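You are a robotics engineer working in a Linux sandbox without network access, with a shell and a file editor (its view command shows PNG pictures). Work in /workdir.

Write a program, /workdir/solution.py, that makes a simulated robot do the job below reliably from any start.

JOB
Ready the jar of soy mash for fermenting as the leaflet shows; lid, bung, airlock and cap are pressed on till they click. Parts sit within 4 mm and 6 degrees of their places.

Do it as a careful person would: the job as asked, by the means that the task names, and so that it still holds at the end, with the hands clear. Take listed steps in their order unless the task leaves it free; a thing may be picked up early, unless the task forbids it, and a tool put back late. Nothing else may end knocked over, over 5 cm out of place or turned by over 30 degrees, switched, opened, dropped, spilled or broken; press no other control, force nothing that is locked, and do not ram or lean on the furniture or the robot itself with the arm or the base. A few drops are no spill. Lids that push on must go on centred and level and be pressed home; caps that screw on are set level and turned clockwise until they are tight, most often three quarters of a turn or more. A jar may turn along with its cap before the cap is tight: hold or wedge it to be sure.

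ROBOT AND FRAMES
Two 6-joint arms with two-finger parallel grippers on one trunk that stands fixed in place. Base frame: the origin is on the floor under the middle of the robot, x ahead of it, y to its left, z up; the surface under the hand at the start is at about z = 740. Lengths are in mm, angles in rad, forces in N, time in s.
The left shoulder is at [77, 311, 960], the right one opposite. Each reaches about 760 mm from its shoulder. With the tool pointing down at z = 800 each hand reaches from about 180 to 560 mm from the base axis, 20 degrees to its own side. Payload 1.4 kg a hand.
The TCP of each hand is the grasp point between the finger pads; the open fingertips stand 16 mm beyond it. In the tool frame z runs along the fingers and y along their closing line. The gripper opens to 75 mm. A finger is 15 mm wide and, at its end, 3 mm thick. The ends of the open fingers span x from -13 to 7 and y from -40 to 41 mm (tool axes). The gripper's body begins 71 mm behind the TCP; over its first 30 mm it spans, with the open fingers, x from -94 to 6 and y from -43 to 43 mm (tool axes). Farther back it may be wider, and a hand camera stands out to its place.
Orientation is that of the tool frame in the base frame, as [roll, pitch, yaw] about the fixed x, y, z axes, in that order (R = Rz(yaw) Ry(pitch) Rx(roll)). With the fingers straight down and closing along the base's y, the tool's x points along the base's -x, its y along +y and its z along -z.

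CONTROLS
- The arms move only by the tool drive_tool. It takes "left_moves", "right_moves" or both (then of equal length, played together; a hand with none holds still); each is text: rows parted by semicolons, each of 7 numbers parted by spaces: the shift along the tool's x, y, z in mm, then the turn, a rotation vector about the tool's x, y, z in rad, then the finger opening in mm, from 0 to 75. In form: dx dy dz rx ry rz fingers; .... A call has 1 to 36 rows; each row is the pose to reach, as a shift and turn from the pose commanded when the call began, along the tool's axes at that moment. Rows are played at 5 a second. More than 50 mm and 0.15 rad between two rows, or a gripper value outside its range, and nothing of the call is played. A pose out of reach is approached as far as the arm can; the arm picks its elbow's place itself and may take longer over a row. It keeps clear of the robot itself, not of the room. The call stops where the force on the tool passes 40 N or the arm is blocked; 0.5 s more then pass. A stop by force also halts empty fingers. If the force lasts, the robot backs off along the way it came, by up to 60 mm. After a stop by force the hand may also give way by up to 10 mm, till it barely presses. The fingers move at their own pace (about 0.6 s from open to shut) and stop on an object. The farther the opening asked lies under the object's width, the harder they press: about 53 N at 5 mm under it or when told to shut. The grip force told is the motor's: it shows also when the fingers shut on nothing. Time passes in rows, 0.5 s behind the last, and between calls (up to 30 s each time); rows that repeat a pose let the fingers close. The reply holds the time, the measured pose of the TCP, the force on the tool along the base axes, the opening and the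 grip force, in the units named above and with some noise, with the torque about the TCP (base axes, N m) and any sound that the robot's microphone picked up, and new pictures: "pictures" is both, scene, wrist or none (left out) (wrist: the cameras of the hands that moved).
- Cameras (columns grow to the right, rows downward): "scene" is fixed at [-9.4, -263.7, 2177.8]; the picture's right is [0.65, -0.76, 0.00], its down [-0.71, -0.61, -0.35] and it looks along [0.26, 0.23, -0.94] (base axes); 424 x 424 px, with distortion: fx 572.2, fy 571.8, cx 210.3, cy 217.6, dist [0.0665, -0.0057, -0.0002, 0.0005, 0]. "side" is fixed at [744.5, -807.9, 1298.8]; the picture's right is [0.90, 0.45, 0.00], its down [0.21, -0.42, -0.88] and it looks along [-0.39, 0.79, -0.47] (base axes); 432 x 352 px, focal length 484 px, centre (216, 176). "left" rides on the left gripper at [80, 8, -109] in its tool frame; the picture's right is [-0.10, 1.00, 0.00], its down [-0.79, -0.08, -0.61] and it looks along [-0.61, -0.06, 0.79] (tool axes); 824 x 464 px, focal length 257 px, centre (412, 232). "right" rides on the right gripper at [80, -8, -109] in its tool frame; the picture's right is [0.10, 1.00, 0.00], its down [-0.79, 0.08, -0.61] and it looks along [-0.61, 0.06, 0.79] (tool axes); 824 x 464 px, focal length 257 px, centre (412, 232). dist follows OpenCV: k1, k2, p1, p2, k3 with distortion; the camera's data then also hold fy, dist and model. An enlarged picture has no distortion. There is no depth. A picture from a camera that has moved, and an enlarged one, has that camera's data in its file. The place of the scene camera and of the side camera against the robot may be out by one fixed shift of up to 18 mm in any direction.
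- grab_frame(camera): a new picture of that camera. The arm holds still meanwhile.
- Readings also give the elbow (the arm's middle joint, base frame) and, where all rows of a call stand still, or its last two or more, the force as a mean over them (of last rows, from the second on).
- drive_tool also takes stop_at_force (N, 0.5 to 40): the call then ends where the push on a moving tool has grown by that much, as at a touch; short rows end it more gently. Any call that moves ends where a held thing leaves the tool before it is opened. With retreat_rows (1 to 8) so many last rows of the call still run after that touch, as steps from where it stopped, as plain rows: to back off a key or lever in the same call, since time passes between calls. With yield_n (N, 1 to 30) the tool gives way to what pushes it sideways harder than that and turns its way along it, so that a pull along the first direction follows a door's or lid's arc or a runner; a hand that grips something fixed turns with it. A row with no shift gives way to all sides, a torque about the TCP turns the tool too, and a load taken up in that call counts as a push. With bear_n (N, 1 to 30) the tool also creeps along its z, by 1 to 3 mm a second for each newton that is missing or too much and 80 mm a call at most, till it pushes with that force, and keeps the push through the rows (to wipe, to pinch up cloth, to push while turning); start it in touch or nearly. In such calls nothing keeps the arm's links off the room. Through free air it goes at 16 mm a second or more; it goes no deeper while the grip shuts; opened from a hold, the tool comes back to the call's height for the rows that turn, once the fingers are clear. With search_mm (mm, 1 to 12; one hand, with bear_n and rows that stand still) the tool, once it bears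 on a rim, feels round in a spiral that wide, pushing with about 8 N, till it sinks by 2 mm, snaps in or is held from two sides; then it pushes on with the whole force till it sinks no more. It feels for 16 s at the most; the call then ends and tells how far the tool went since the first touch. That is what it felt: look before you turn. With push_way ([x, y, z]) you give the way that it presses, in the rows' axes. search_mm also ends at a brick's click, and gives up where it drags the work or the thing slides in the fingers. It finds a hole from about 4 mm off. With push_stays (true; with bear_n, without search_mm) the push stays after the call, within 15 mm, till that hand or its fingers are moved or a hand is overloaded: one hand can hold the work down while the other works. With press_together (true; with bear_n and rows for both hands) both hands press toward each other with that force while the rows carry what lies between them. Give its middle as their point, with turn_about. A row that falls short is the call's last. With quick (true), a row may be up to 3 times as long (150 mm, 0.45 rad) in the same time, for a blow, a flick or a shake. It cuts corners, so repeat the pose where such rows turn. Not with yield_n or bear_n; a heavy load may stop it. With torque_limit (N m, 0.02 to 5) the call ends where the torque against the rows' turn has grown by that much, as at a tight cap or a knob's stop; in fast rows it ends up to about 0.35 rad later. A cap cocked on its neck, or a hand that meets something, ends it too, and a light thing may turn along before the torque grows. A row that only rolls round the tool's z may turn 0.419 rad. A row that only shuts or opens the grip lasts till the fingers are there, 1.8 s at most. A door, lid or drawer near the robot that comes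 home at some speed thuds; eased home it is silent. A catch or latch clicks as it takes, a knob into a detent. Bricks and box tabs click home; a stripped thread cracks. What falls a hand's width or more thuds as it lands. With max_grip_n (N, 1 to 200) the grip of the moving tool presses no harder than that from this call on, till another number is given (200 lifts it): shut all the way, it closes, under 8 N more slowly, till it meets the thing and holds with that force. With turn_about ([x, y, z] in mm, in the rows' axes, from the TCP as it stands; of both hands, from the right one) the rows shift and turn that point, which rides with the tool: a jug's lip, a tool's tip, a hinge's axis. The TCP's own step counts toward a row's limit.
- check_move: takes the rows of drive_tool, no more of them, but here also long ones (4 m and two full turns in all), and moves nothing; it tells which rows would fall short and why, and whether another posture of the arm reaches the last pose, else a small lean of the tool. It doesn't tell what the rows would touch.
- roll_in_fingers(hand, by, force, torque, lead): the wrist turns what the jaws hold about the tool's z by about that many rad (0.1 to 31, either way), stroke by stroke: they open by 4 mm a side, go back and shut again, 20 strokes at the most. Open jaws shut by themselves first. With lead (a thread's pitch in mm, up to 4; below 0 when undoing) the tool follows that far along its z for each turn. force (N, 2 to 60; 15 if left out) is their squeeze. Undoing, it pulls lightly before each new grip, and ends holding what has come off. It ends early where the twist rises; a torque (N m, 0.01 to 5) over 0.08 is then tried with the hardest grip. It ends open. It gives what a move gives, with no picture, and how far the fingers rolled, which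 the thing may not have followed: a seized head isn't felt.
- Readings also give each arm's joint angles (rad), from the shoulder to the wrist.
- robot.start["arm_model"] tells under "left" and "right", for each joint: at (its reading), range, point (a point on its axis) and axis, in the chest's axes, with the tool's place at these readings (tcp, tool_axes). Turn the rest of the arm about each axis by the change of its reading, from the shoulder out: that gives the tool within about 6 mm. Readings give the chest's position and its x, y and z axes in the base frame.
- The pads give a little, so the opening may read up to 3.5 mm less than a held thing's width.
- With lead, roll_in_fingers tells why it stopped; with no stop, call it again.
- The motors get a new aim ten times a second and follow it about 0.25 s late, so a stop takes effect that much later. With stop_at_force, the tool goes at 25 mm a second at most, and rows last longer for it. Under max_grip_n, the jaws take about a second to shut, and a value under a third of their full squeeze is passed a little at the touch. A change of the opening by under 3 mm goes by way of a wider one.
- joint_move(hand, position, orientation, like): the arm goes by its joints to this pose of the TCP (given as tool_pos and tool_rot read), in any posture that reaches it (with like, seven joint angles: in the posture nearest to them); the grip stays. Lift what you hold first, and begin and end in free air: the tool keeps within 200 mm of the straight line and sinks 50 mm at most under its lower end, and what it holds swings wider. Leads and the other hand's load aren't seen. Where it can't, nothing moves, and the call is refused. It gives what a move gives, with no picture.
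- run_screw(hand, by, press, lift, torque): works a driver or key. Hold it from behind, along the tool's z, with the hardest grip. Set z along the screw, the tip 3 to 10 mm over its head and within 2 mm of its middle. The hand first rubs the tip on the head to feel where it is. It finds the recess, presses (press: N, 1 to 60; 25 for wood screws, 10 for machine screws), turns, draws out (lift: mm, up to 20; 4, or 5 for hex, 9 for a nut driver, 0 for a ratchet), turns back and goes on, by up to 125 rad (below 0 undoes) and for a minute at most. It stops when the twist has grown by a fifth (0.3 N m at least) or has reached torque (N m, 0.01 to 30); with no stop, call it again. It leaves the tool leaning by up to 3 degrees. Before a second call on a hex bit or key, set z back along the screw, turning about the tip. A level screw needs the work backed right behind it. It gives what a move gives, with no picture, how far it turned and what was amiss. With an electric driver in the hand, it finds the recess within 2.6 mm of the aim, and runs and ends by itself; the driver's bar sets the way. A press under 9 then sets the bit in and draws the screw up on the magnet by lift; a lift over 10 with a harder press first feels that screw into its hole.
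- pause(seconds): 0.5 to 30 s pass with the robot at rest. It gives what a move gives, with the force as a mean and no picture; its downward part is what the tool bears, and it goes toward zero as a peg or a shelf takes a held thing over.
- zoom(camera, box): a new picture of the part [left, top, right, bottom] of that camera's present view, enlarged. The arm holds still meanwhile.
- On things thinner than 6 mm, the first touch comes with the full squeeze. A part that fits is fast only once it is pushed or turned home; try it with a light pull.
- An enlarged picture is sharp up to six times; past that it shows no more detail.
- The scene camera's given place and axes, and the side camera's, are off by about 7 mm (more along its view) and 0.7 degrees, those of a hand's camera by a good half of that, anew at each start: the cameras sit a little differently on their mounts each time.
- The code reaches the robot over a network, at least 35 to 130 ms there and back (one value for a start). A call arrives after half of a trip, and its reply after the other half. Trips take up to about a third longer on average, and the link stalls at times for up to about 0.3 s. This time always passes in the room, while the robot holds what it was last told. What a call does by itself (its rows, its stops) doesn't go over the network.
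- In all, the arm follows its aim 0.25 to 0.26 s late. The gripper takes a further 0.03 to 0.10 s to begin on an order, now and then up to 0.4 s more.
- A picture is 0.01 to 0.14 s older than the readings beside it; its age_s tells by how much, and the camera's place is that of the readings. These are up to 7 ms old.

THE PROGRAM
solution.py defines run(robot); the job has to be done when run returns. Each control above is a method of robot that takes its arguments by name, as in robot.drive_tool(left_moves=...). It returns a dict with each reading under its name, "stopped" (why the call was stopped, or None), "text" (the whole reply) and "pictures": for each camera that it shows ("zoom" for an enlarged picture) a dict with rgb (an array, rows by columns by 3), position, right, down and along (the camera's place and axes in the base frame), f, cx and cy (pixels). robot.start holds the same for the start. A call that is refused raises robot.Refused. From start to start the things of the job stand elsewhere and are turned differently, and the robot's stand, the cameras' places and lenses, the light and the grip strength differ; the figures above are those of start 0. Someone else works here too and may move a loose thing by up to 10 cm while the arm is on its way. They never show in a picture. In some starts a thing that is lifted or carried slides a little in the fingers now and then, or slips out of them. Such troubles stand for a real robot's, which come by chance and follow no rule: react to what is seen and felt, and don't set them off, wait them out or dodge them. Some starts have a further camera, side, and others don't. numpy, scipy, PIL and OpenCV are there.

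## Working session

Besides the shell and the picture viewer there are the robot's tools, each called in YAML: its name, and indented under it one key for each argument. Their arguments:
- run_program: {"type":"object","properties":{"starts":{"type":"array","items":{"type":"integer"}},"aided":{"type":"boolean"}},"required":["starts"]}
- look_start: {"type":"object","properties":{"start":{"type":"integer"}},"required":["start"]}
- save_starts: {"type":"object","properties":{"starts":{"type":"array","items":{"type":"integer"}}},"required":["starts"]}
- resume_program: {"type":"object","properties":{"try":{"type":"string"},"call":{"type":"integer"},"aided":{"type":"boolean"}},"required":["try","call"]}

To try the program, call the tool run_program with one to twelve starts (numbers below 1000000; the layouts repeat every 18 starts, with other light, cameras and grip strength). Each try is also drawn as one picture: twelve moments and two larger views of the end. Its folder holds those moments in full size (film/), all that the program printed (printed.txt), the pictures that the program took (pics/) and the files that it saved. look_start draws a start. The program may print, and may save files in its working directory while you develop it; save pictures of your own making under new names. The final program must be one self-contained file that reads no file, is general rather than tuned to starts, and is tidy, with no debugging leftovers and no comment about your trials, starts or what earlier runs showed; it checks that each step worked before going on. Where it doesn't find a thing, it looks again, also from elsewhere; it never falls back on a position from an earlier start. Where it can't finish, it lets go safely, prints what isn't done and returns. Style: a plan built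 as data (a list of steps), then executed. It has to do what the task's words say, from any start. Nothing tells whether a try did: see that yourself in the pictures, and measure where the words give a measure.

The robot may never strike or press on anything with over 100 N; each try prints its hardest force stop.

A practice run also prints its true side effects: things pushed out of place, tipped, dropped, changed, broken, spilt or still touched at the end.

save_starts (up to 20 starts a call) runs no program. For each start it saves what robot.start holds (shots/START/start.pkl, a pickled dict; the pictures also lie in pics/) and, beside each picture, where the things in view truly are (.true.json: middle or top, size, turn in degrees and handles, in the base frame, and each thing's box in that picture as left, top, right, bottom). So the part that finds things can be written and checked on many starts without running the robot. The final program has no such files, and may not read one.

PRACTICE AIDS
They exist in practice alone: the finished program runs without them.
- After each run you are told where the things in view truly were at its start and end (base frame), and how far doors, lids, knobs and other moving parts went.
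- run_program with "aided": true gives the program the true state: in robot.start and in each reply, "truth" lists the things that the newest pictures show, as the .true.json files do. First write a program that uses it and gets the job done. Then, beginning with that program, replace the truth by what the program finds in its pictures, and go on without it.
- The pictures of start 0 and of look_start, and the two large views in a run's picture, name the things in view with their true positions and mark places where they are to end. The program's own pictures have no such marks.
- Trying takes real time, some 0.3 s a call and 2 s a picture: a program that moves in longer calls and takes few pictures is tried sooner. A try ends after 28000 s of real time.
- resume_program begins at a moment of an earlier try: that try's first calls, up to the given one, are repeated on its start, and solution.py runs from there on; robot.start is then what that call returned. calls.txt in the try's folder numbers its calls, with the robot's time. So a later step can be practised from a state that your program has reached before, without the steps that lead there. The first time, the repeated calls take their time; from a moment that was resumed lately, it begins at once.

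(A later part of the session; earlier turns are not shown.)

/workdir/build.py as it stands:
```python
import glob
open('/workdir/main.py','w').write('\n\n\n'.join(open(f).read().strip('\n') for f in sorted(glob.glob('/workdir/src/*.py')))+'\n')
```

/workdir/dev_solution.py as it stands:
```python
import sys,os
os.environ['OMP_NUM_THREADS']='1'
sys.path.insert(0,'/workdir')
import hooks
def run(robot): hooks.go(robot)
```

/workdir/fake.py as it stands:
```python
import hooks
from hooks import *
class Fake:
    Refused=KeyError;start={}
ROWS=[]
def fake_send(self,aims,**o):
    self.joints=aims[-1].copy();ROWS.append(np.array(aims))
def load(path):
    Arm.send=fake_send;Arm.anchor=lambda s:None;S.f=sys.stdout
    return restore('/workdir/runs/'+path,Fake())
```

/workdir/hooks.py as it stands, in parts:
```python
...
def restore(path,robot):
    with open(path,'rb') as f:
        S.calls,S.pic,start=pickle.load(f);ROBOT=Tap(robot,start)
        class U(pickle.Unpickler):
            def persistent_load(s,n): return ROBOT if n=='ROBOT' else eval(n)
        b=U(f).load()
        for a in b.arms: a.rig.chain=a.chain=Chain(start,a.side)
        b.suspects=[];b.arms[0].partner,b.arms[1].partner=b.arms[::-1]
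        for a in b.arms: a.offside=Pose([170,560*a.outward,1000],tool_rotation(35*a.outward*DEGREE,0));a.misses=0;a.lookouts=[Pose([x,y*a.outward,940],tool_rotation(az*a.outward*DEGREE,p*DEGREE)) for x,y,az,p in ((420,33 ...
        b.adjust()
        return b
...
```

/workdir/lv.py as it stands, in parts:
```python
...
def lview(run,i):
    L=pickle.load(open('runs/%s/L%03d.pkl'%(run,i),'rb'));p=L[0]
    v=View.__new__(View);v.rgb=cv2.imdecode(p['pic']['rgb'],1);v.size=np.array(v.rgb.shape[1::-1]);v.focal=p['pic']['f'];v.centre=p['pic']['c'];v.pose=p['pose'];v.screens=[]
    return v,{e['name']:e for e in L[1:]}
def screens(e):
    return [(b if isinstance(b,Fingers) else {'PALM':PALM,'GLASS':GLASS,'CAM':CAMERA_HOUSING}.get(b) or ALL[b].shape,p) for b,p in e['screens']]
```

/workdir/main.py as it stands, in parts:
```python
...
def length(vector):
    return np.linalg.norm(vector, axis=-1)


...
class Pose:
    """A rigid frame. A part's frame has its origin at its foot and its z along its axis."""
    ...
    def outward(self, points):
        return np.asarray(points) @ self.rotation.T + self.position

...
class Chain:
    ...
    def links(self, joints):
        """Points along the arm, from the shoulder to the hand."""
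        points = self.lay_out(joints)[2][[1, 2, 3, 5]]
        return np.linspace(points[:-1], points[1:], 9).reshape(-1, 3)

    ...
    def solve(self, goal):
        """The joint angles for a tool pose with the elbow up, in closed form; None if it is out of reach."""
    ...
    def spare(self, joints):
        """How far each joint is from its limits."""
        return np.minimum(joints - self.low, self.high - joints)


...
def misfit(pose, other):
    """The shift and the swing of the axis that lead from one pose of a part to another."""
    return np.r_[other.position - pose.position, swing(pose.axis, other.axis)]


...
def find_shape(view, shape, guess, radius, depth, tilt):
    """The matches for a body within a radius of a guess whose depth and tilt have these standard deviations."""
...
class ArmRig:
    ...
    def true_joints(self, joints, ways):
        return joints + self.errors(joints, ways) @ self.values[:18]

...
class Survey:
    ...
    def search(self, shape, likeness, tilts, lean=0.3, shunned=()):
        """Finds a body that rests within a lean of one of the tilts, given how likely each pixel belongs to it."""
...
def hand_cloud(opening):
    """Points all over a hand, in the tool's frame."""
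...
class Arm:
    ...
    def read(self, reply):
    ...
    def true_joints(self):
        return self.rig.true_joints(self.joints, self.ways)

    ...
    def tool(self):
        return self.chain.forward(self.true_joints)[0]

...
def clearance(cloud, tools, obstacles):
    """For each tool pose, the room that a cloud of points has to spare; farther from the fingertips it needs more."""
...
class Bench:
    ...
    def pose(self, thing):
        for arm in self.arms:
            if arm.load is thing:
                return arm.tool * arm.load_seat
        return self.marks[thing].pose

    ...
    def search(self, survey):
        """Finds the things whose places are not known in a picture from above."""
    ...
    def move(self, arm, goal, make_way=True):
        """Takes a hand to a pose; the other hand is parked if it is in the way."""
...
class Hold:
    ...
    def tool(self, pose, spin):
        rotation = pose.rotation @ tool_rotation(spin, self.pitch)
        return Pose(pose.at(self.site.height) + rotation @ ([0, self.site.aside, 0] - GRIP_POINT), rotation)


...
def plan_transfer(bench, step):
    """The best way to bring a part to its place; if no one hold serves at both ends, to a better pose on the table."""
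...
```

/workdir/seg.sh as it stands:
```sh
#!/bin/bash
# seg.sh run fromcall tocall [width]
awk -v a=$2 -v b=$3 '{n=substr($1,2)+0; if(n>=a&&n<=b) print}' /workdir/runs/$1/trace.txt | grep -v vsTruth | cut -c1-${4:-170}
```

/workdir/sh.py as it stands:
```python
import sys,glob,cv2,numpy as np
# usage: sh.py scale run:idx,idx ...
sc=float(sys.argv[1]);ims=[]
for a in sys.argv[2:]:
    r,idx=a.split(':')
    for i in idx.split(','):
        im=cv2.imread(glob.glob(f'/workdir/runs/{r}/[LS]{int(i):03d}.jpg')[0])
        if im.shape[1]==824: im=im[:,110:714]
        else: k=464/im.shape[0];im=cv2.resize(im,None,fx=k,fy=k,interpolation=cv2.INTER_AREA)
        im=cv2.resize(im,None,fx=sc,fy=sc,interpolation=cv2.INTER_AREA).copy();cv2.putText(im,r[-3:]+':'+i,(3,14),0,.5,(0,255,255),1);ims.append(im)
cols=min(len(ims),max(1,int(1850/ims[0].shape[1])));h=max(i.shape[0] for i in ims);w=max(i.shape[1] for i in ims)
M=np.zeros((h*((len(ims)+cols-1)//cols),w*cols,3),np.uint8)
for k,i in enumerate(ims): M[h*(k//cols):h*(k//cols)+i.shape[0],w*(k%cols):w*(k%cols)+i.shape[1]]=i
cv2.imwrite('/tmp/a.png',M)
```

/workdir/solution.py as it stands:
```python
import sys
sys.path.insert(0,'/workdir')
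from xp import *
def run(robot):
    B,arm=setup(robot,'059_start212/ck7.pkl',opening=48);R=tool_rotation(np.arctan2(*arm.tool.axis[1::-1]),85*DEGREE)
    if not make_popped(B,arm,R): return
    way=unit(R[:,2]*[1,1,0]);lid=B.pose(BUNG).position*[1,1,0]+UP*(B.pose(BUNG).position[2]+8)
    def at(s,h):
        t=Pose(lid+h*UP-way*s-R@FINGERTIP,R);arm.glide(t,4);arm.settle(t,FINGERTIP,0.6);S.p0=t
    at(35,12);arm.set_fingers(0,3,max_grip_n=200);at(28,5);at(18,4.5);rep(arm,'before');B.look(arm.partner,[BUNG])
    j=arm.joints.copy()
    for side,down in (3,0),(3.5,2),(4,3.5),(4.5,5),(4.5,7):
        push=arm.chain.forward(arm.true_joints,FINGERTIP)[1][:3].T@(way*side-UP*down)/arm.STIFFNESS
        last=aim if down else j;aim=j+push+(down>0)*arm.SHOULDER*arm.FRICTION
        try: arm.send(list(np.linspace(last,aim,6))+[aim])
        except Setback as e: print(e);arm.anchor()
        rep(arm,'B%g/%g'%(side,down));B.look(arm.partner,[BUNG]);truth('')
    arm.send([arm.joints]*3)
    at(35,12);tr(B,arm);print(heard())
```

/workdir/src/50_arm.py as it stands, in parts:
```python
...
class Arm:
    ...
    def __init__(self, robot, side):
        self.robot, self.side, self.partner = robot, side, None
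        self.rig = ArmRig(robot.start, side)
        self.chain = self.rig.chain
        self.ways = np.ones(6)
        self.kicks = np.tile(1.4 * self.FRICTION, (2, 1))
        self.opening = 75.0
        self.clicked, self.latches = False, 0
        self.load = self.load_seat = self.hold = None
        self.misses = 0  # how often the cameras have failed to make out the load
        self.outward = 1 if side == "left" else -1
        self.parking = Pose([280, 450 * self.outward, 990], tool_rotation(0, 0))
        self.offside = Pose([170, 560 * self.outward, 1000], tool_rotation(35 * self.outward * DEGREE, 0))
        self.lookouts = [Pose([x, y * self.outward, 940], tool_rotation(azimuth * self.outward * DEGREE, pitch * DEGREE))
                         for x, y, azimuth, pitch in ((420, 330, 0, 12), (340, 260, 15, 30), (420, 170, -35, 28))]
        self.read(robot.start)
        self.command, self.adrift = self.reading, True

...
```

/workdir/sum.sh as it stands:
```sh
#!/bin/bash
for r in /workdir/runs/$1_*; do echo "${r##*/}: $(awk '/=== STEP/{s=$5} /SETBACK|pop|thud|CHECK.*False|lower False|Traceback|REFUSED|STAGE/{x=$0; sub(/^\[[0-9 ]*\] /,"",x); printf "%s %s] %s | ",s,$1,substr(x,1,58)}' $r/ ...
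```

```bash
cd /workdir; cat > t44.py <<'E'
from fake import *
for p in sys.argv[1:]:
    b=load(p);b.fixtures=b.fixtures;t=time.time()
    try: main.plan_transfer(b,PLAN[len(b.done)])
    except Setback: pass
for a in b.arms:
    b.move(a,a.parking);b.move(a,a.offside);print(a.true_joints.round(2).tolist(),a.chain.spare(a.true_joints).round(2).tolist(),a.chain.solve(a.parking).round(2).tolist())
    print(clearance(hand_cloud(75),[a.tool],TRUNK),a.tool.outward(hand_cloud(75)).min(0),a.tool.outward(hand_cloud(75)).max(0),length(a.tool.outward(hand_cloud(75))[:,None]-a.chain.links(a.true_joints)[::3]).min())
E
python3 t44.py $(for f in $(grep -l "thermometer.*STAGE" runs/05[79]*/trace.txt); do echo $(basename $(dirname $f))/ck9.pkl; done) 057_start199/ck6.pkl | cut -c1-170
```

```text
[420 0] plan thermometer right STAGE c9.8 h28 ph-120 [ 460. -291.  795.] az2 p60 -> [ 280. -318.  765.] az90 p30
[413 0] plan thermometer right STAGE c10.4 h28 ph138 [ 248. -199.  786.] az143 p42 -> [ 280. -159.  764.] az90 p48
[379 0] plan thermometer right STAGE c9.0 h40 ph-78 [ 534. -272.  776.] az-17 p12 -> [ 280. -341.  763.] az90 p2
[444 0] plan thermometer right STAGE c10.9 h28 ph138 [ 284. -209.  786.] az131 p42 -> [ 310. -286.  764.] az-60 p48
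[408 0] plan thermometer left STAGE c12.9 h28 ph-126 [ 242. -131.  786.] az-91 p54 -> [280. 281. 765.] az90 p36
[363 0] plan thermometer right STAGE c21.7 h60 ph-84 [ 450. -249.  775.] az-16 p7 -> [ 282. -200.  768.] az180 p8
[357 0] plan thermometer right STAGE c14.0 h60 ph54 [ 646. -395.  765.] az35 p23 -> [284. -78. 767.] az-150 p22
[370 0] plan thermometer right STAGE c13.7 h60 ph-84 [ 472. -332.  775.] az-2 p6 -> [ 280. -278.  768.] az-90 p8
[455 0] plan thermometer right STAGE c10.4 h60 ph126 [ 585. -233.  764.] az70 p38 -> [ 280. -127.  765.] az90 p50
[259 0] plan airlock right final c0.5 h50 ph36 [ 424. -354.  809.] az-9 p35 -> [520. -34. 937.] az36 p36
[-1.1, 0.19, 1.54, 1.41, 1.57, -0.49] [1.49, 1.72, 1.06, 0.12, 1.54, 1.57] [-0.52, 0.12, 1.66, 1.36, 1.57, -0.52]
[118.8] [ 77.4 486.8 984. ] [ 280.3  661.4 1270. ] 139.05787138305158
[-1.1, 0.19, 1.54, 1.41, 1.57, -0.49] [1.49, 1.72, 1.06, 0.12, 1.54, 1.57] [-0.52, 0.12, 1.66, 1.36, 1.57, -0.52]
[118.8] [  77.4 -661.4  984. ] [ 280.3 -486.8 1270. ] 139.0937771029472
```

```bash
cd /workdir; sed -i 's/560 \* self.outward, 1000\]/560 * self.outward, 990]/' src/50_arm.py; sed -i 's/560\*a.outward,1000/560*a.outward,990/; s/say(.fingers %.0f -> %.1f.%(o,arm.width)/say("fingers %.0f -> %.1f ff%s"%(o,arm.width,getattr(S,"last",{}).get(arm.side+"_finger_force"))/' hooks.py; python3 build.py; cp dev_solution.py solution.py
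```

```text
(no output)
```

run_program:
  starts: [212,211,213,214,215,216,217,218]
  aided: true

```text
start 212: the program ran to its end; ended at 880 s after 479 calls; force stops 0; side effects: none; picture: runs/070_start212/film.png
truly, at the start (base frame, mm): mash jar middle [537.0, 52.0, 800.0], turned -83.0 degrees; pressing plate middle [654.0, 424.0, 770.0], turned -171.0 degrees; stoneware weight middle [473.0, 385.0, 758.0], turned -90.0 degrees; stoneware weight middle [473.0, 295.0, 758.0], turned -90.0 degrees; sealing ring middle [568.0, 215.0, 754.0], turned -90.0 degrees; airlock float middle [486.0, -388.0, 754.0], turned 24.0 degrees; dial thermometer middle [396.0, -134.0, 774.0], turned -125.0 degrees; jar lid middle [566.0, -111.0, 765.0], turned 167.0 degrees; bored bung middle [411.0, -292.0, 751.0], turned 143.0 degrees; airlock middle [368.0, -140.0, 773.0], turned 177.0 degrees; airlock cap middle [436.0, -354.0, 753.0], turned 14.0 degrees; airlock board middle [533.0, -210.0, 765.0], turned -90.0 degrees; weight board middle [533.0, 290.0, 745.0], turned -90.0 degrees; gift box left front ear middle [273.0, -109.0, 581.0], turned to -0.0 degrees (shut 90.0, open 0.0); gift box left side middle [273.0, -7.0, 581.0], turned to 0.0 degrees (shut 90.0, open 0.0)
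truly, at the end (base frame, mm): mash jar middle [537.0, 53.0, 800.0], turned -84.0 degrees; pressing plate middle [534.0, 71.0, 829.0], turned 154.0 degrees; stoneware weight middle [534.0, 70.0, 819.0], turned -114.0 degrees; stoneware weight middle [534.0, 70.0, 835.0], turned -109.0 degrees; sealing ring middle [536.0, 69.0, 844.0], turned -102.0 degrees; airlock float middle [536.0, 71.0, 916.0], turned 69.0 degrees; dial thermometer middle [544.0, -9.0, 794.0], turned -148.0 degrees; jar lid middle [535.0, 70.0, 865.0], turned 168.0 degrees; bored bung middle [535.0, 70.0, 881.0], turned 169.0 degrees; airlock middle [535.0, 70.0, 905.0], turned -162.0 degrees; airlock cap middle [535.0, 70.0, 936.0], turned 147.0 degrees; weight board middle [533.0, 290.0, 745.0], turned -90.0 degrees; airlock board middle [533.0, -210.0, 765.0], turned -90.0 degrees
truly, parts that move: gift box left front ear turns from 90 (shut) to 0 (open) degrees: -0 at the start, -0 to -0 on the way, -0 at the end; gift box left side turns from 90 (shut) to 0 (open) degrees: 0 at the start, 0 to 0 on the way, 0 at the end
The jar is ready.

start 211: the program ran to its end; ended at 935 s after 523 calls; force stops 0; side effects: none; picture: runs/070_start211/film.png
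truly, at the start (base frame, mm): mash jar middle [542.0, 51.0, 800.0], turned -96.0 degrees; pressing plate middle [664.0, 376.0, 769.0], turned 113.0 degrees; stoneware weight middle [473.0, 385.0, 758.0], turned -90.0 degrees; stoneware weight middle [473.0, 295.0, 758.0], turned -90.0 degrees; sealing ring middle [568.0, 215.0, 754.0], turned -90.0 degrees; airlock float middle [497.0, -293.0, 764.0], turned -107.0 degrees; dial thermometer middle [457.0, -289.0, 784.0], turned 135.0 degrees; jar lid middle [553.0, -110.0, 765.0], turned -158.0 degrees; bored bung middle [566.0, -369.0, 751.0], turned -92.0 degrees; airlock middle [610.0, -318.0, 773.0], turned 112.0 degrees; airlock cap middle [435.0, -131.0, 757.0], turned -173.0 degrees; weight board middle [533.0, 290.0, 745.0], turned -90.0 degrees; airlock board middle [501.0, -202.0, 765.0], turned -92.0 degrees
truly, at the end (base frame, mm): mash jar middle [542.0, 51.0, 800.0], turned -96.0 degrees; pressing plate middle [544.0, 69.0, 829.0], turned 86.0 degrees; stoneware weight middle [544.0, 69.0, 835.0], turned -126.0 degrees; stoneware weight middle [544.0, 68.0, 819.0], turned -107.0 degrees; sealing ring middle [545.0, 67.0, 844.0], turned -96.0 degrees; airlock float middle [543.0, 67.0, 915.0], turned -63.0 degrees; dial thermometer middle [536.0, -11.0, 794.0], turned -65.0 degrees; jar lid middle [544.0, 67.0, 864.0], turned -148.0 degrees; bored bung middle [544.0, 67.0, 880.0], turned -34.0 degrees; airlock middle [544.0, 67.0, 904.0], turned 138.0 degrees; airlock cap middle [544.0, 68.0, 935.0], turned -161.0 degrees; weight board middle [533.0, 290.0, 745.0], turned -90.0 degrees; airlock board middle [501.0, -202.0, 765.0], turned -92.0 degrees
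Setback: the float cannot be taken as it lies.
The jar is ready.

start 213: the program ran to its end; ended at 906 s after 503 calls; force stops 0; side effects: none; picture: runs/070_start213/film.png
truly, at the start (base frame, mm): mash jar middle [542.0, -9.0, 800.0], turned -100.0 degrees; pressing plate middle [613.0, 309.0, 769.0], turned 119.0 degrees; stoneware weight middle [423.0, 335.0, 758.0], turned -90.0 degrees; stoneware weight middle [423.0, 245.0, 758.0], turned -90.0 degrees; sealing ring middle [518.0, 165.0, 754.0], turned -90.0 degrees; airlock float middle [579.0, -422.0, 754.0], turned 174.0 degrees; dial thermometer middle [245.0, -195.0, 774.0], turned -128.0 degrees; jar lid middle [628.0, -306.0, 761.0], turned 94.0 degrees; bored bung middle [534.0, -424.0, 751.0], turned -96.0 degrees; airlock middle [337.0, -357.0, 773.0], turned -31.0 degrees; airlock cap middle [559.0, -134.0, 757.0], turned -95.0 degrees; weight board middle [483.0, 240.0, 745.0], turned -90.0 degrees; airlock board middle [499.0, -245.0, 765.0], turned -90.0 degrees
truly, at the end (base frame, mm): mash jar middle [542.0, -9.0, 800.0], turned -100.0 degrees; pressing plate middle [544.0, 8.0, 829.0], turned 76.0 degrees; stoneware weight middle [544.0, 8.0, 835.0], turned -135.0 degrees; stoneware weight middle [544.0, 7.0, 819.0], turned -121.0 degrees; sealing ring middle [544.0, 7.0, 844.0], turned -106.0 degrees; airlock float middle [545.0, 7.0, 916.0], turned -135.0 degrees; dial thermometer middle [531.0, -71.0, 794.0], turned -53.0 degrees; jar lid middle [545.0, 7.0, 865.0], turned 134.0 degrees; bored bung middle [545.0, 7.0, 881.0], turned -43.0 degrees; airlock middle [545.0, 7.0, 905.0], turned 56.0 degrees; airlock cap middle [545.0, 8.0, 936.0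], turned -79.0 degrees; airlock board middle [499.0, -245.0, 765.0], turned -90.0 degrees; weight board middle [483.0, 240.0, 745.0], turned -90.0 degrees
The jar is ready.

start 214: the program ran to its end; ended at 903 s after 542 calls; force stops 0; side effects: none; picture: runs/070_start214/film.png
truly, at the start (base frame, mm): mash jar middle [541.0, 41.0, 800.0], turned -62.0 degrees; pressing plate middle [642.0, 390.0, 771.0], turned -174.0 degrees; stoneware weight middle [473.0, 385.0, 758.0], turned -90.0 degrees; stoneware weight middle [473.0, 295.0, 758.0], turned -90.0 degrees; sealing ring middle [568.0, 215.0, 754.0], turned -90.0 degrees; airlock float middle [442.0, -263.0, 754.0], turned -46.0 degrees; dial thermometer middle [478.0, -189.0, 766.0], turned 41.0 degrees; jar lid middle [579.0, -128.0, 765.0], turned -85.0 degrees; bored bung middle [526.0, -370.0, 751.0], turned 80.0 degrees; airlock middle [389.0, -130.0, 773.0], turned -98.0 degrees; airlock cap middle [664.0, -266.0, 752.0], turned 112.0 degrees; weight board middle [533.0, 290.0, 745.0], turned -90.0 degrees
truly, at the end (base frame, mm): mash jar middle [535.0, 48.0, 800.0], turned -64.0 degrees; pressing plate middle [527.0, 63.0, 829.0], turned 159.0 degrees; stoneware weight middle [528.0, 63.0, 819.0], turned -138.0 degrees; stoneware weight middle [527.0, 62.0, 835.0], turned -111.0 degrees; sealing ring middle [529.0, 63.0, 844.0], turned -103.0 degrees; airlock float middle [527.0, 63.0, 916.0], turned -10.0 degrees; dial thermometer middle [563.0, -8.0, 794.0], turned 156.0 degrees; jar lid middle [528.0, 63.0, 865.0], turned -72.0 degrees; bored bung middle [528.0, 63.0, 881.0], turned 155.0 degrees; airlock middle [528.0, 63.0, 905.0], turned -87.0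 degrees; airlock cap middle [528.0, 63.0, 936.0], turned 147.0 degrees; weight board middle [533.0, 290.0, 745.0], turned -90.0 degrees; airlock board middle [547.0, -211.0, 765.0], turned -85.0 degrees
The jar is ready.

start 215: the program ran to its end; ended at 827 s after 456 calls; force stops 0; side effects: none; picture: runs/070_start215/film.png
truly, at the start (base frame, mm): mash jar middle [509.0, 50.0, 800.0], turned -98.0 degrees; pressing plate middle [620.0, 399.0, 763.0], turned -76.0 degrees; stoneware weight middle [423.0, 385.0, 758.0], turned -90.0 degrees; stoneware weight middle [423.0, 295.0, 758.0], turned -90.0 degrees; sealing ring middle [518.0, 215.0, 754.0], turned -90.0 degrees; airlock float middle [337.0, -194.0, 754.0], turned 86.0 degrees; dial thermometer middle [547.0, -272.0, 766.0], turned -108.0 degrees; jar lid middle [526.0, -116.0, 765.0], turned 38.0 degrees; bored bung middle [347.0, -315.0, 751.0], turned 135.0 degrees; airlock middle [554.0, -405.0, 773.0], turned 107.0 degrees; airlock cap middle [451.0, -321.0, 757.0], turned -138.0 degrees; weight board middle [483.0, 290.0, 745.0], turned -90.0 degrees; airlock board middle [483.0, -210.0, 765.0], turned -90.0 degrees
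truly, at the end (base frame, mm): mash jar middle [509.0, 50.0, 800.0], turned -98.0 degrees; pressing plate middle [510.0, 66.0, 829.0], turned -114.0 degrees; stoneware weight middle [511.0, 66.0, 835.0], turned -121.0 degrees; stoneware weight middle [511.0, 66.0, 819.0], turned -115.0 degrees; sealing ring middle [511.0, 66.0, 844.0], turned -108.0 degrees; airlock float middle [512.0, 66.0, 915.0], turned 74.0 degrees; dial thermometer middle [501.0, -12.0, 794.0], turned 137.0 degrees; jar lid middle [512.0, 66.0, 864.0], turned 48.0 degrees; bored bung middle [512.0, 66.0, 880.0], turned -161.0 degrees; airlock middle [512.0, 66.0, 904.0], turned 153.0 degrees; airlock cap middle [512.0, 66.0, 935.0], turned -104.0 degrees; weight board middle [483.0, 290.0, 745.0], turned -90.0 degrees; airlock board middle [483.0, -210.0, 765.0], turned -90.0 degrees
The jar is ready.

start 216: the program ran to its end; ended at 865 s after 472 calls; force stops 0; side effects: none; picture: runs/070_start216/film.png
truly, at the start (base frame, mm): mash jar middle [522.0, 8.0, 800.0], turned 4.0 degrees; pressing plate middle [556.0, 442.0, 773.0], turned -173.0 degrees; stoneware weight middle [421.0, 416.0, 758.0], turned -91.0 degrees; stoneware weight middle [560.0, 283.0, 758.0], turned 146.0 degrees; sealing ring middle [487.0, 173.0, 753.0], turned 4.0 degrees; airlock float middle [476.0, -343.0, 764.0], turned 13.0 degrees; dial thermometer middle [482.0, -261.0, 766.0], turned -126.0 degrees; jar lid middle [521.0, -130.0, 765.0], turned -90.0 degrees; bored bung middle [338.0, -178.0, 751.0], turned 48.0 degrees; airlock middle [614.0, -285.0, 773.0], turned -167.0 degrees; airlock cap middle [393.0, -260.0, 757.0], turned 87.0 degrees; weight board middle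 [480.0, 321.0, 745.0], turned -91.0 degrees; airlock board middle [483.0, -210.0, 765.0], turned -90.0 degrees
truly, at the end (base frame, mm): mash jar middle [522.0, 8.0, 800.0], turned 4.0 degrees; pressing plate middle [506.0, 8.0, 829.0], turned 130.0 degrees; stoneware weight middle [505.0, 8.0, 835.0], turned -149.0 degrees; stoneware weight middle [507.0, 8.0, 819.0], turned 115.0 degrees; sealing ring middle [505.0, 6.0, 844.0], turned 9.0 degrees; airlock float middle [505.0, 6.0, 916.0], turned 52.0 degrees; dial thermometer middle [584.0, 12.0, 794.0], turned -3.0 degrees; jar lid middle [506.0, 6.0, 865.0], turned -73.0 degrees; bored bung middle [506.0, 6.0, 881.0], turned 54.0 degrees; airlock middle [506.0, 6.0, 905.0], turned -135.0 degrees; airlock cap middle [506.0, 6.0, 936.0], turned 112.0 degrees; weight board middle [480.0, 321.0, 745.0], turned -91.0 degrees; airlock board middle [483.0, -210.0, 765.0], turned -90.0 degrees
truly, parts that move: gift box left side turns from 90 (shut) to 0 (open) degrees: 0 at the start, 0 to 0 on the way, 0 at the end; gift box left front ear turns from 90 (shut) to 0 (open) degrees: -0 at the start, -0 to -0 on the way, -0 at the end
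The jar is ready.

start 217: the program ran to its end; ended at 944 s after 514 calls; force stops 0; side effects: none; picture: runs/070_start217/film.png
truly, at the start (base frame, mm): mash jar middle [538.0, -53.0, 800.0], turned -87.0 degrees; pressing plate middle [646.0, 280.0, 771.0], turned -76.0 degrees; stoneware weight middle [473.0, 285.0, 758.0], turned -90.0 degrees; stoneware weight middle [473.0, 195.0, 758.0], turned -90.0 degrees; sealing ring middle [568.0, 115.0, 754.0], turned -90.0 degrees; airlock float middle [563.0, -472.0, 754.0], turned -78.0 degrees; dial thermometer middle [294.0, -205.0, 774.0], turned -134.0 degrees; jar lid middle [567.0, -228.0, 765.0], turned -89.0 degrees; bored bung middle [452.0, -266.0, 761.0], turned 169.0 degrees; airlock middle [442.0, -358.0, 783.0], turned -1.0 degrees; airlock cap middle [649.0, -425.0, 747.0], turned -134.0 degrees; airlock board middle [530.0, -308.0, 765.0], turned -89.0 degrees; weight board middle [533.0, 190.0, 745.0], turned -90.0 degrees
truly, at the end (base frame, mm): mash jar middle [538.0, -53.0, 800.0], turned -87.0 degrees; pressing plate middle [536.0, -36.0, 829.0], turned -109.0 degrees; stoneware weight middle [536.0, -35.0, 819.0], turned -129.0 degrees; stoneware weight middle [536.0, -35.0, 835.0], turned -119.0 degrees; sealing ring middle [537.0, -36.0, 844.0], turned -101.0 degrees; airlock float middle [536.0, -37.0, 915.0], turned -9.0 degrees; dial thermometer middle [541.0, -115.0, 794.0], turned -49.0 degrees; jar lid middle [538.0, -36.0, 864.0], turned -65.0 degrees; bored bung middle [538.0, -36.0, 880.0], turned -155.0 degrees; airlock middle [538.0, -36.0, 904.0], turned 48.0 degrees; airlock cap middle [537.0, -36.0, 935.0], turned -83.0 degrees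; airlock board middle [531.0, -308.0, 765.0], turned -89.0 degrees; weight board middle [533.0, 190.0, 745.0], turned -90.0 degrees
The jar is ready.

start 218: the program ran to its end; ended at 743 s after 414 calls; force stops 0; side effects: none; picture: runs/070_start218/film.png
truly, at the start (base frame, mm): mash jar middle [514.0, 45.0, 800.0], turned -82.0 degrees; pressing plate middle [528.0, 380.0, 773.0], turned -90.0 degrees; stoneware weight middle [423.0, 385.0, 758.0], turned -90.0 degrees; stoneware weight middle [423.0, 295.0, 758.0], turned -90.0 degrees; sealing ring middle [518.0, 215.0, 754.0], turned -90.0 degrees; airlock float middle [583.0, -372.0, 754.0], turned -101.0 degrees; dial thermometer middle [238.0, -96.0, 750.0], turned -108.0 degrees; jar lid middle [529.0, -148.0, 765.0], turned -19.0 degrees; bored bung middle [394.0, -254.0, 761.0], turned 5.0 degrees; airlock middle [574.0, -250.0, 783.0], turned 23.0 degrees; airlock cap middle [329.0, -120.0, 747.0], turned 49.0 degrees; weight board middle [483.0, 290.0, 745.0], turned -90.0 degrees; airlock board middle [483.0, -210.0, 765.0], turned -90.0 degrees
truly, at the end (base frame, mm): mash jar middle [514.0, 44.0, 800.0], turned -82.0 degrees; pressing plate middle [511.0, 62.0, 829.0], turned -127.0 degrees; stoneware weight middle [512.0, 61.0, 819.0], turned -127.0 degrees; stoneware weight middle [511.0, 63.0, 835.0], turned -117.0 degrees; sealing ring middle [511.0, 61.0, 844.0], turned -112.0 degrees; airlock float middle [510.0, 59.0, 915.0], turned -44.0 degrees; dial thermometer middle [523.0, -18.0, 794.0], turned 4.0 degrees; jar lid middle [512.0, 60.0, 864.0], turned -2.0 degrees; bored bung middle [512.0, 60.0, 880.0], turned 36.0 degrees; airlock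 middle [512.0, 60.0, 904.0], turned 55.0 degrees; airlock cap middle [512.0, 60.0, 935.0], turned 50.0 degrees; weight board middle [483.0, 290.0, 745.0], turned -90.0 degrees; airlock board middle [483.0, -210.0, 765.0], turned -90.0 degrees
The jar is ready.
```

```bash
cd /workdir; cp main.py old/main_070.py; ./sum.sh 070; for f in runs/070*/trace.txt; do echo $f | cut -c6-17; grep -E "VERDICT|END" $f | cut -c1-250; grep -B2 "press 3.5" $f | grep -o "ff[0-9.]*" | tr '\n' ' '; done
```

```text
070_start211: 5 [242] lower False vs seat [-2.1  0.4  7.7 -1.5  0.3] F [ 0.  -0. | 7 [371] CHECK float () False [ 0.7 -4.3 -0.7 -3.1 -1.2] | 7 [371] SETBACK the float cannot be taken as it lies | 9 [457] plan thermometer right STAGE c9.9 h28 ph-120 [ 457. -290.  | 
    plate 1.6/829/0 eight 1.6/835/0 eight 0.7/819/0  ring 1.3/
070_start212: 9 [426] plan thermometer right STAGE c10.3 h28 ph-126 [ 387. -134. | 
    plate 2.0/829/0 eight 1.4/819/0 eight 1.4/835/0  ring 0.8/
070_start213: 9 [434] plan thermometer right STAGE c10.4 h28 ph138 [ 248. -199.  | 
    plate 1.1/829/0 eight 1.1/835/0 eight 0.9/819/0  ring 0.9/
070_start214: 0 [76] CHECK pressing plate () False [ 1.5  2.2  2.3  0.1 -0. ] | 
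    plate 0.8/829/0 eight 0.3/819/0 eight 1.1/835/0  ring 1.2/
070_start215: 9 [412] plan thermometer right STAGE c9.1 h40 ph-78 [ 534. -271.   | 
    plate 1.3/829/0 eight 0.5/835/0 eight 0.5/819/0  ring 0.5/
070_start216: 9 [395] plan thermometer right STAGE c22.1 h60 ph-84 [ 453. -249.  | 
    plate 1.2/829/0 eight 1.3/835/0 eight 1.9/819/0  ring 1.0/
070_start217: 5 [253] lower False vs seat [-0.9 -0.2  7.4 -1.1  0.6] F [1.8 0.7  | 8 [388] lower False vs seat [-1.2  0.6  7.9 -0.6  0.3] F [-0.2 -0. | 9 [437] plan thermometer right STAGE c10.6 h28 ph138 [ 286. -207.  | 
    plate 1.3/829/0 eight 1.9/819/0 eight 1.9/835/0  ring 0.5/
070_start218: 
    plate 1.8/829/0 eight 0.7/819/0 eight 2.8/835/0  ring 1.0/
070_start211
[522 935] VERDICT plate 1.6/829/0 eight 1.6/835/0 eight 0.7/819/0  ring 1.3/844/0 float 0.8/915/0 meter 0.7/794/0 r lid 0.5/864/0  bung 0.5/880/0 rlock 0.5/904/0 k cap 0.7/935/0
[522 935] END real 755 cpu 140
ff2.2 070_start212
[478 880] VERDICT plate 2.0/829/0 eight 1.4/819/0 eight 1.4/835/0  ring 0.8/844/0 float 1.7/916/0 meter 0.6/794/0 r lid 0.7/865/0  bung 0.7/881/0 rlock 0.7/905/0 k cap 0.7/936/0
[478 880] END real 699 cpu 127
ff6.1 070_start213
[502 906] VERDICT plate 1.1/829/0 eight 1.1/835/0 eight 0.9/819/0  ring 0.9/844/0 float 0.3/916/0 meter 0.3/794/0 r lid 0.3/865/0  bung 0.3/881/0 rlock 0.3/905/0 k cap 0.8/936/0
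[502 906] END real 692 cpu 124
ff5.5 070_start214
[541 903] VERDICT plate 0.8/829/0 eight 0.3/819/0 eight 1.1/835/0  ring 1.2/844/0 float 0.8/916/0 meter 0.6/794/0 r lid 0.3/865/0  bung 0.3/881/0 rlock 0.3/905/0 k cap 0.3/936/0
[541 903] END real 688 cpu 110
ff5.1 070_start215
[455 827] VERDICT plate 1.3/829/0 eight 0.5/835/0 eight 0.5/819/0  ring 0.5/844/0 float 0.8/915/0 meter 0.7/794/0 r lid 0.8/864/0  bung 0.8/880/0 rlock 0.8/904/0 k cap 0.8/935/0
[455 827] END real 645 cpu 111
ff5.9 070_start216
[471 865] VERDICT plate 1.2/829/0 eight 1.3/835/0 eight 1.9/819/0  ring 1.0/844/0 float 1.0/916/0 meter 0.7/794/0 r lid 1.0/865/0  bung 1.0/881/0 rlock 1.0/905/0 k cap 1.0/936/0
[471 865] END real 664 cpu 115
ff5.6 070_start217
[513 944] VERDICT plate 1.3/829/0 eight 1.9/819/0 eight 1.9/835/0  ring 0.5/844/0 float 1.2/915/0 meter 0.7/794/0 r lid 1.0/864/0  bung 1.0/880/0 rlock 1.0/904/0 k cap 0.5/935/0
[513 944] END real 728 cpu 133
ff5.1 070_start218
[413 743] VERDICT plate 1.8/829/0 eight 0.7/819/0 eight 2.8/835/0  ring 1.0/844/0 float 2.2/915/0 meter 0.3/794/0 r lid 0.5/864/0  bung 0.5/880/0 rlock 0.5/904/0 k cap 0.5/935/0
[413 743] END real 572 cpu 90
ff5.4 
```

View /workdir/runs/070_start214/film.png

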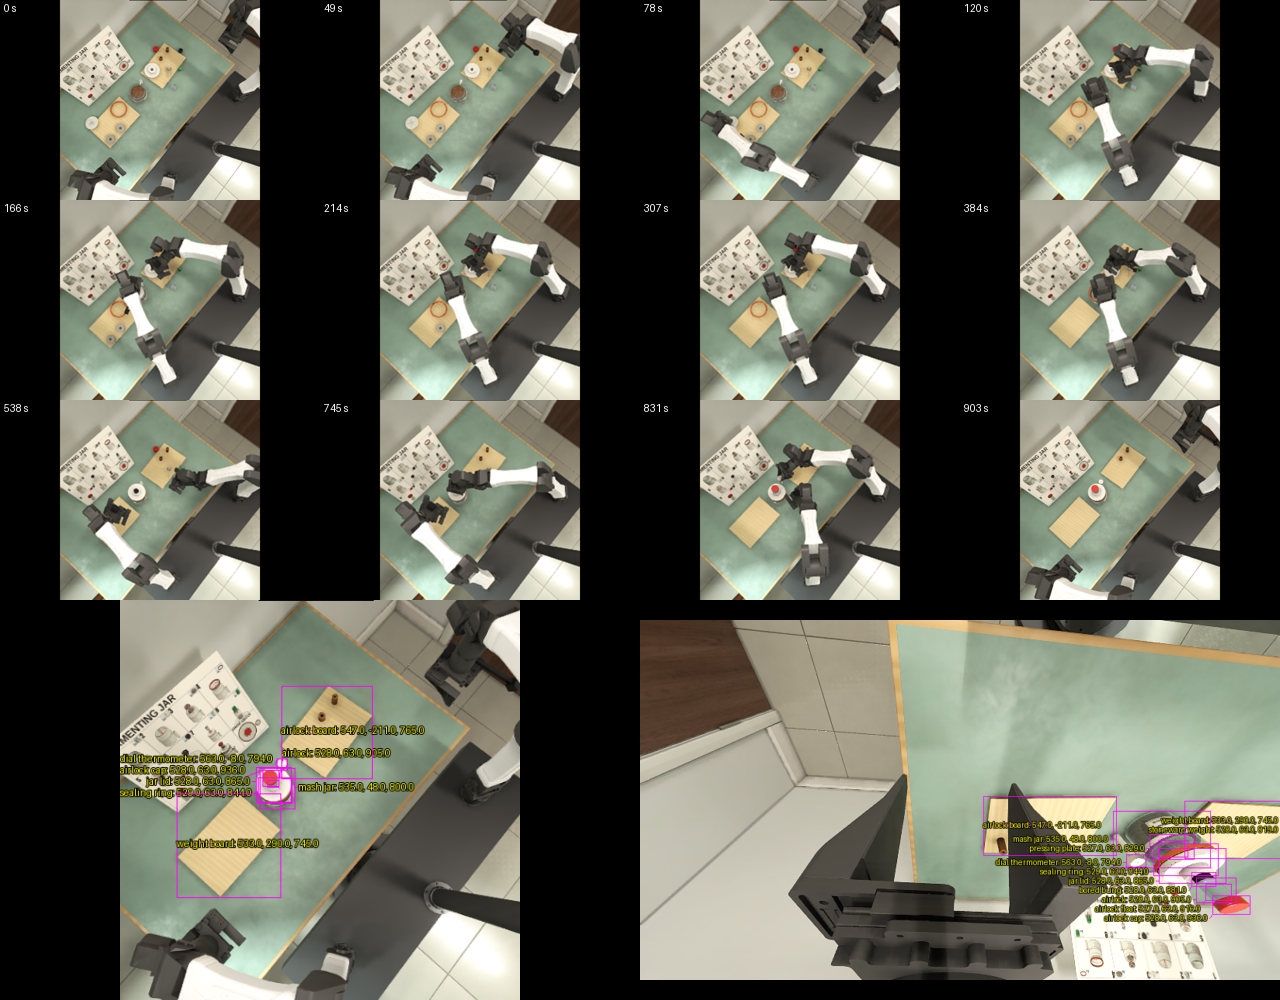

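```bash
cd /workdir; ./seg.sh 070_start214 60 112 | grep -v "look L" | cut -c1-130; ./seg.sh 070_start211 362 372 | cut -c1-150
```

```text
[60 100]    held-vs-entry [ 0.   0.1  3.4  0.3 -0. ]
[61 104] dip 8.0 moved [-0.8 -0.8 -8.3] F [-3.1  1.6 -0.8]
[62 107] lower True vs seat [-0.9  0.   5.2  0.1  0.1] F [ 3.5 -1.2 -1.4]
[69 116] settle n=7 [ 0.1  0.4  0.2 -0.1  0.1 -0. ]
[70 116] fingers 31 -> 30.6 ff0.1 tool [517.1  61.4 857.9] F [-0.7  0.5 -0.4]
[72 120] fingers 75 -> 75.0 ff0.1 tool [516.1  61.8 889.8] F [-1.1  0.  -1.2]
[76 120] CHECK pressing plate () False [ 1.5  2.2  2.3  0.1 -0. ]
[76 120] plan pressing plate left final c1.2 h39 ph30 [523.  64. 855.] az-63 p30 -> [521.  62. 858.] az-60 p30
[80 131] settle n=0 [-0.   0.6  0.6 -0.1  0.   0.1]
[81 132] fingers 0 -> 10.3 ff55.6 tool [522.4  62.3 854. ] F [-2.5  1.2  0.4]
[82 134] comes_loose True [-1.3 -0.6 12.1]
[87 142]    held-vs-entry [ 4.6 -4.2 19.8 -0.2  0.1]
[100 159] settle n=11 [ 0.4 -0.1 -1.8  0.   0.2 -0.1]
[102 159]    held-vs-entry [-0.2 -1.   6.5 -0.1 -0.3]
[103 161] settle n=1 [-0.4  0.3 -1.4 -0.1  0.3 -0. ]
[105 161]    held-vs-entry [ 0.1 -0.4  5.1  0.1 -0.3]
[106 164] dip 8.0 moved [-0.6 -0.3 -5.6] F [-0.8  1.   1.1]
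[107 166] dip 8.0 moved [-0.3  0.2 -8.2] F [-6.6  2.3 -0.7]
[108 170] lower True vs seat [-0.7  0.2  3.6  0.3  0.2] F [-1.7 -0.5 -0.7]
[362 604] look L082 l airlock q0.77 d[-0.1  0.  -0.1]; float q0.93 d[-0.7 -0.6  0.1]; mometer q0.93; gh post q0.95; bung q0.81; ow post q0.76
[362 604]    held-vs-entry [-0.  -0.1  5.2  0.2 -0.6]
[363 607] dip 8.0 moved [-0.1  0.3 -7.2] F [-2.3 -1.9 -0.3]
[364 609] dip 7.8 moved [-0.1 -0.1 -8.7] F [1.1 0.  1.1]
[364 609] lower True vs seat [-1.1 -0.7 25.  -0.9  0.9] F [1.1 0.  1.1]
[365 610] fingers 40 -> 40.2 ff0.1 tool [545.9  62.  958.9] F [-0.8 -1.  -0.1]
[367 613] fingers 75 -> 74.8 ff0.1 tool [545.3  61.5 986. ] F [2.2 1.8 0.1]
[368 613] look L083 r airlock q0.89 d[-0.   0.   0.1]; float q0.59 d[ 0.4  0.5 -0. ]; bung q0.69
[369 613] look L084 l airlock q0.74 d[-0.   0.  -0.1]; float q0.57 d[-1.  -0.7  0.6]; gh post q0.96; bung q0.83; ow post q0.76
[370 613] look L085 l airlock q0.75 d[ 0.  -0.1  0.1]; float q0.75 d[ 0.7 -4.4 -0.6]; mometer q0.89; gh post q0.96; bung q0.84; ow post q0.76
[371 613] look L086 r airlock q0.90 d[-0.  0.  0.]; !float q0.34 d[-0. -0.  0.]; bung q0.68
[371 613] CHECK float () False [ 0.7 -4.3 -0.7 -3.1 -1.2]
[371 613] SETBACK the float cannot be taken as it lies
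```

```bash
cd /workdir; grep -E "jar vsTruth|STEP" runs/070_start214/trace.txt | cut -c1-80 | awk 'NR<40' | tr '\n' ';' | sed 's/tilt [0-9./]*//g; s/  */ /g'; python3 - <<'E'
from fake import *
for n in range(10):
    b=load('070_start214/ck%d.pkl'%n);print(n,b.pose(JAR).position,end=';')
E
python3 sh.py 0.6 070_start211:83,84,85,86
```

```text
[43 64] jar vsTruth [-7.8 1.4 -0.9] ;[43 64] === STEP 0 pressing plate real 63 cpu 14;[54 95] jar vsTruth [-10. 3.3 -0.7] ;[59 100] jar vsTruth [-10.3 3.8 -1.2] ;[73 120] jar vsTruth [-10.1 3.5 -1.5] ;[76 120] jar vsTruth [-10.3 3.5 -1.4] ;[86 142] jar vsTruth [-8.1 0.9 -1.6] ;[101 159] jar vsTruth [-10.6 3.6 -1. ] ;[104 161] jar vsTruth [-10.4 3.5 -1.1] ;[118 182] jar vsTruth [-10.4 3.2 -1.3] ;[119 182] === STEP 1 first weight real 146 cpu 26;[162 249] === STEP 2 second weight real 194 cpu 32;[206 314] === STEP 3 sealing ring real 244 cpu 39;[218 349] jar vsTruth [-11.2 3.2 -1.1] ;[227 360] jar vsTruth [-11.2 3.1 -1.1] ;[234 367] jar vsTruth [-11.1 3.1 -1.4] ;[240 374] jar vsTruth [-10.7 3. -1.5] ;[241 374] === STEP 4 lid real 290 cpu 47;[254 414] jar vsTruth [-10.7 2.5 -1.2] ;[270 433] jar vsTruth [-10.8 2.1 -1. ] ;[273 436] jar vsTruth [-10.7 2.1 -1.2] ;[281 446] jar vsTruth [-9.9 2.1 -1.5] ;[292 463] === STEP 5 bung real 354 cpu 56;[329 529] === STEP 6 airlock real 400 cpu 63;[400 645] === STEP 7 float real 491 cpu 76;[428 696] === STEP 8 cap real 530 cpu 84;[473 780] === STEP 9 thermometer real 602 cpu 96;0 [525.4  57.  739.1];1 [517.3  66.3 738.7];2 [517.1  66.1 738.6];3 [517.   66.2 738.6];4 [517.   66.  738.5];5 [517.8  64.9 738.4];6 [517.8  64.7 738.2];7 [517.4  64.6 738.4];8 [517.4  64.7 738.4];9 [517.3  64.6 738.4];
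```

```bash
cd /workdir; ./seg.sh 070_start214 44 119 | grep -E "look.*jar q|plan" | cut -c1-150; ls runs/070_start214/film
```

```text
[54 95] look L009 l jar q0.71 d[-1.8  1.7  0.2]; g plate q0.91 d[ 0.4  3.6 -2.8]; lid q0.87; mometer q0.87; gh post q0.93; cap q0.89; ow post q0.87
[55 95] look L010 r jar q0.80 d[ 0.8  0.  -0.6]; g plate q0.79 d[ 1.5 -0.5 -0.8]; ng ring q0.84; sleeve q0.89;  weight q0.85;  weight q0.90
[59 100] look L011 l jar q0.69 d[-1.2  0.5  0.1]; g plate q0.86 d[-0.5  0.4 -0.4]; lid q0.85; gh post q0.94; cap q0.86; ow post q0.88
[60 100] look L012 r jar q0.75 d[ 0.7 -0.2 -0.3]; g plate q0.87 d[ 0.1  0.  -0.1]; ng ring q0.78; sleeve q0.90;  weight q0.86;  weight q0.91
[73 120] look L013 l jar q0.69 d[-0.5 -0.1  0. ]; g plate q0.87 d[1.2 2.  2.4]; lid q0.78; cap q0.84; ow post q0.85
[74 120] look L014 r jar q0.64 d[-0.  0.  0.]; g plate q0.81 d[-0.  -0.1 -0.1]; sleeve q0.89;  weight q0.97
[75 120] look L015 r jar q0.65 d[0. 0. 0.]; g plate q0.88 d[0.9 0.7 3. ]; sleeve q0.89;  weight q0.92;  weight q0.93
[76 120] look L016 l jar q0.69 d[-0.2  0.  -0. ]; g plate q0.63 d[ 0.4  1.5 -0.7]; lid q0.79; gh post q0.92; cap q0.85; ow post q0.86
[76 120] plan pressing plate left final c1.2 h39 ph30 [523.  64. 855.] az-63 p30 -> [521.  62. 858.] az-60 p30
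[78 127] look L017 l g plate q0.82 d[ 0.  -0.5  0.3]; jar q0.77; lid q0.89; mometer q0.81; airlock q0.82; gh post q0.83; cap q0.85; float q0.79
[86 142] look L018 l jar q0.53 d[-3.2  4.5 -0. ]; g plate q0.87 d[-1.2  0.8 -0.3]; mometer q0.82; airlock q0.65; gh post q0.88; float q0.77
[87 142] look L019 r jar q0.74 d[-1.9  1.5  0.5]; g plate q0.79 d[-0.2 -0.3 -0.5]; ng ring q0.73; !sleeve q0.40;  weight q0.87;  weight q0.89
[101 159] look L020 l jar q0.70 d[-0.6  1.3  0. ]; g plate q0.83 d[-0.2 -0.4  0.3]; mometer q0.86; airlock q0.68; gh post q0.85; bung q0.65; float q0.
[102 159] look L021 r jar q0.73 d[ 0.3 -0.3 -0.4]; g plate q0.92 d[0.  0.  0.1]; sleeve q0.93;  weight q0.87;  weight q0.90
[104 161] look L022 l jar q0.71 d[-0.1  0.2  0.2]; g plate q0.84 d[-0.1 -0.1 -0.2]; mometer q0.82; airlock q0.67; gh post q0.84; bung q0.65; float q0.
[105 161] look L023 r jar q0.74 d[ 0.1 -0.2 -0.3]; g plate q0.91 d[-0.1 -0.1 -0.1]; sleeve q0.93;  weight q0.87;  weight q0.90
[118 182] look L024 l jar q0.70 d[-0.1  0.   0.1]; g plate q0.90 d[ 0.4 -1.2  1.5]; airlock q0.84
[119 182] look L025 r jar q0.68 d[0. 0. 0.]; g plate q0.81 d[-0.2  0.3  0.4]; sleeve q0.93;  weight q0.92
[119 182] plan first weight left final c1.4 h15 ph30 [456. 387. 774.] az12 p30 -> [514.  67. 863.] az-36 p30
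00_0s.png
01_49s.png
02_78s.png
03_120s.png
04_166s.png
05_214s.png
06_307s.png
07_384s.png
08_538s.png
09_745s.png
10_831s.png
11_903s.png
```

View /tmp/a.png

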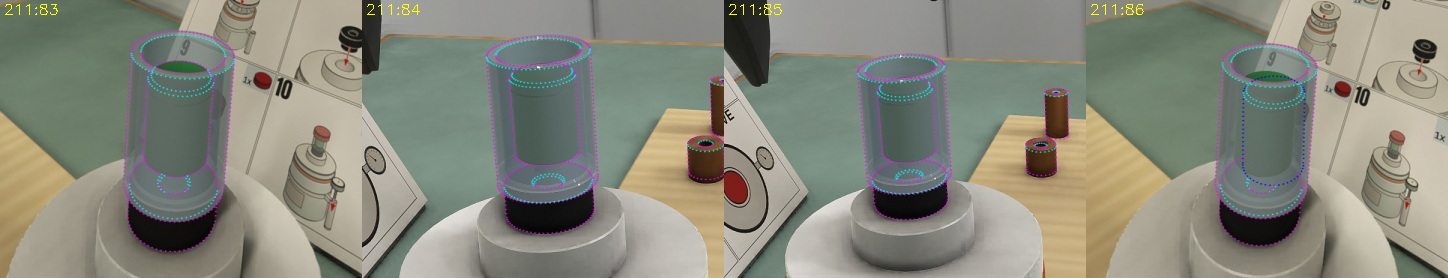

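```bash
cd /workdir; for f in runs/0{59,70}*/trace.txt; do echo $(echo $f | cut -c15-17) $(grep "CHECK pressing" $f | sed 's/.*() //' | cut -c1-22) $(grep -o "VERDICT plate [0-9.]*" $f | cut -c15-) "| float" $(grep -B4 "CHECK float" $f | grep -o "float q0.[0-9]*" | cut -c8- | tr '\n' ' '); done; cat lv.py; cat > t45.py <<'E'
from lv import *
import re
out=[]
for f in sorted(glob.glob('runs/0[57][079]*/trace.txt')):
    L=open(f).read().split('\n');run=f.split('/')[1]
    for i,l in enumerate(L):
        if 'CHECK airlock' in l:
            qs=[]
            for k in [int(re.search(r'look L(\d+)',x).group(1)) for x in L[i-5:i] if 'look L' in x][-2:]:
                v,E=lview(run,k);e=[e for e in E if e['name']=='airlock'][0];v.screens=screens(e)
                if e['match'].quality<.4: continue
                g=Pose(e['match'].pose.at(30));ms=[m for m in find_shape(v,FLOAT.shape,g,8,2.5,.06) if length(misfit(g,m.pose)[:2])<6 and abs(misfit(g,m.pose)[2])<4]
                qs.append(round(float(max([m.quality for m in ms],default=0)),2))
            out.append(qs);break
print(out)
E
python3 t45.py
```

```text
198 True [ 0.4 0.1 1.9 - 1.5 | float 0.72 0.53
201 True [-0.1 0.4 1.8 - 1.2 | float 0.75 0.58
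203 True [ 0.5 0.2 2.8 - 1.6 | float 0.73 0.59
205 True [ 0. 0.7 1.8 2.4 | float 0.78 0.56
206 True [ 0.2 -0.2 1.7 - 1.5 | float 0.80 0.51
209 True [-0.4 -0.6 1.8 1.0 | float 0.74 0.57
210 True [ 1.1 -0.3 1.8 - 1.7 | float 0.68 0.54
212 True [ 1.2 0.4 2. - 1.9 | float 0.73 0.71
211 True [ 0.3 -0.7 1.6 - 1.6 | float 0.57 0.75 0.34 0.78 0.54
212 True [ 0.6 1. 1.8 2.0 | float 0.71 0.59
213 True [ 0.2 -0.2 1.9 - 1.1 | float 0.82 0.60
214 False [ 1.5 2.2 2.3 True [ 0.2 -0.7 1.8 - 0.8 | float 0.75 0.59
215 True [ 0.5 0.4 2. 1.3 | float 0.80 0.53
216 True [ 0.2 0.1 1.7 - 1.2 | float 0.81 0.60
217 True [ 0.5 -0.4 1.9 - 1.3 | float 0.82 0.70
218 True [ 0.9 0.9 1.7 1.8 | float 0.72 0.59
from ld import *
ALL={t.name:t for t in [JAR,SLEEVE,LOW_POST,HIGH_POST,PLATE,*WEIGHTS,RING,LID,BUNG,AIRLOCK,FLOAT,CAP,THERMOMETER]}
def lview(run,i):
    L=pickle.load(open('runs/%s/L%03d.pkl'%(run,i),'rb'));p=L[0]
    v=View.__new__(View);v.rgb=cv2.imdecode(p['pic']['rgb'],1);v.size=np.array(v.rgb.shape[1::-1]);v.focal=p['pic']['f'];v.centre=p['pic']['c'];v.pose=p['pose'];v.screens=[]
    return v,{e['name']:e for e in L[1:]}
def screens(e):
    return [(b if isinstance(b,Fingers) else {'PALM':PALM,'GLASS':GLASS,'CAM':CAMERA_HOUSING}.get(b) or ALL[b].shape,p) for b,p in e['screens']]Traceback (most recent call last):
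  File "/workdir/t45.py", line 10, in <module>
    v,E=lview(run,k);e=[e for e in E if e['name']=='airlock'][0];v.screens=screens(e)
                                        ~^^^^^^^^
TypeError: string indices must be integers, not 'str'
```

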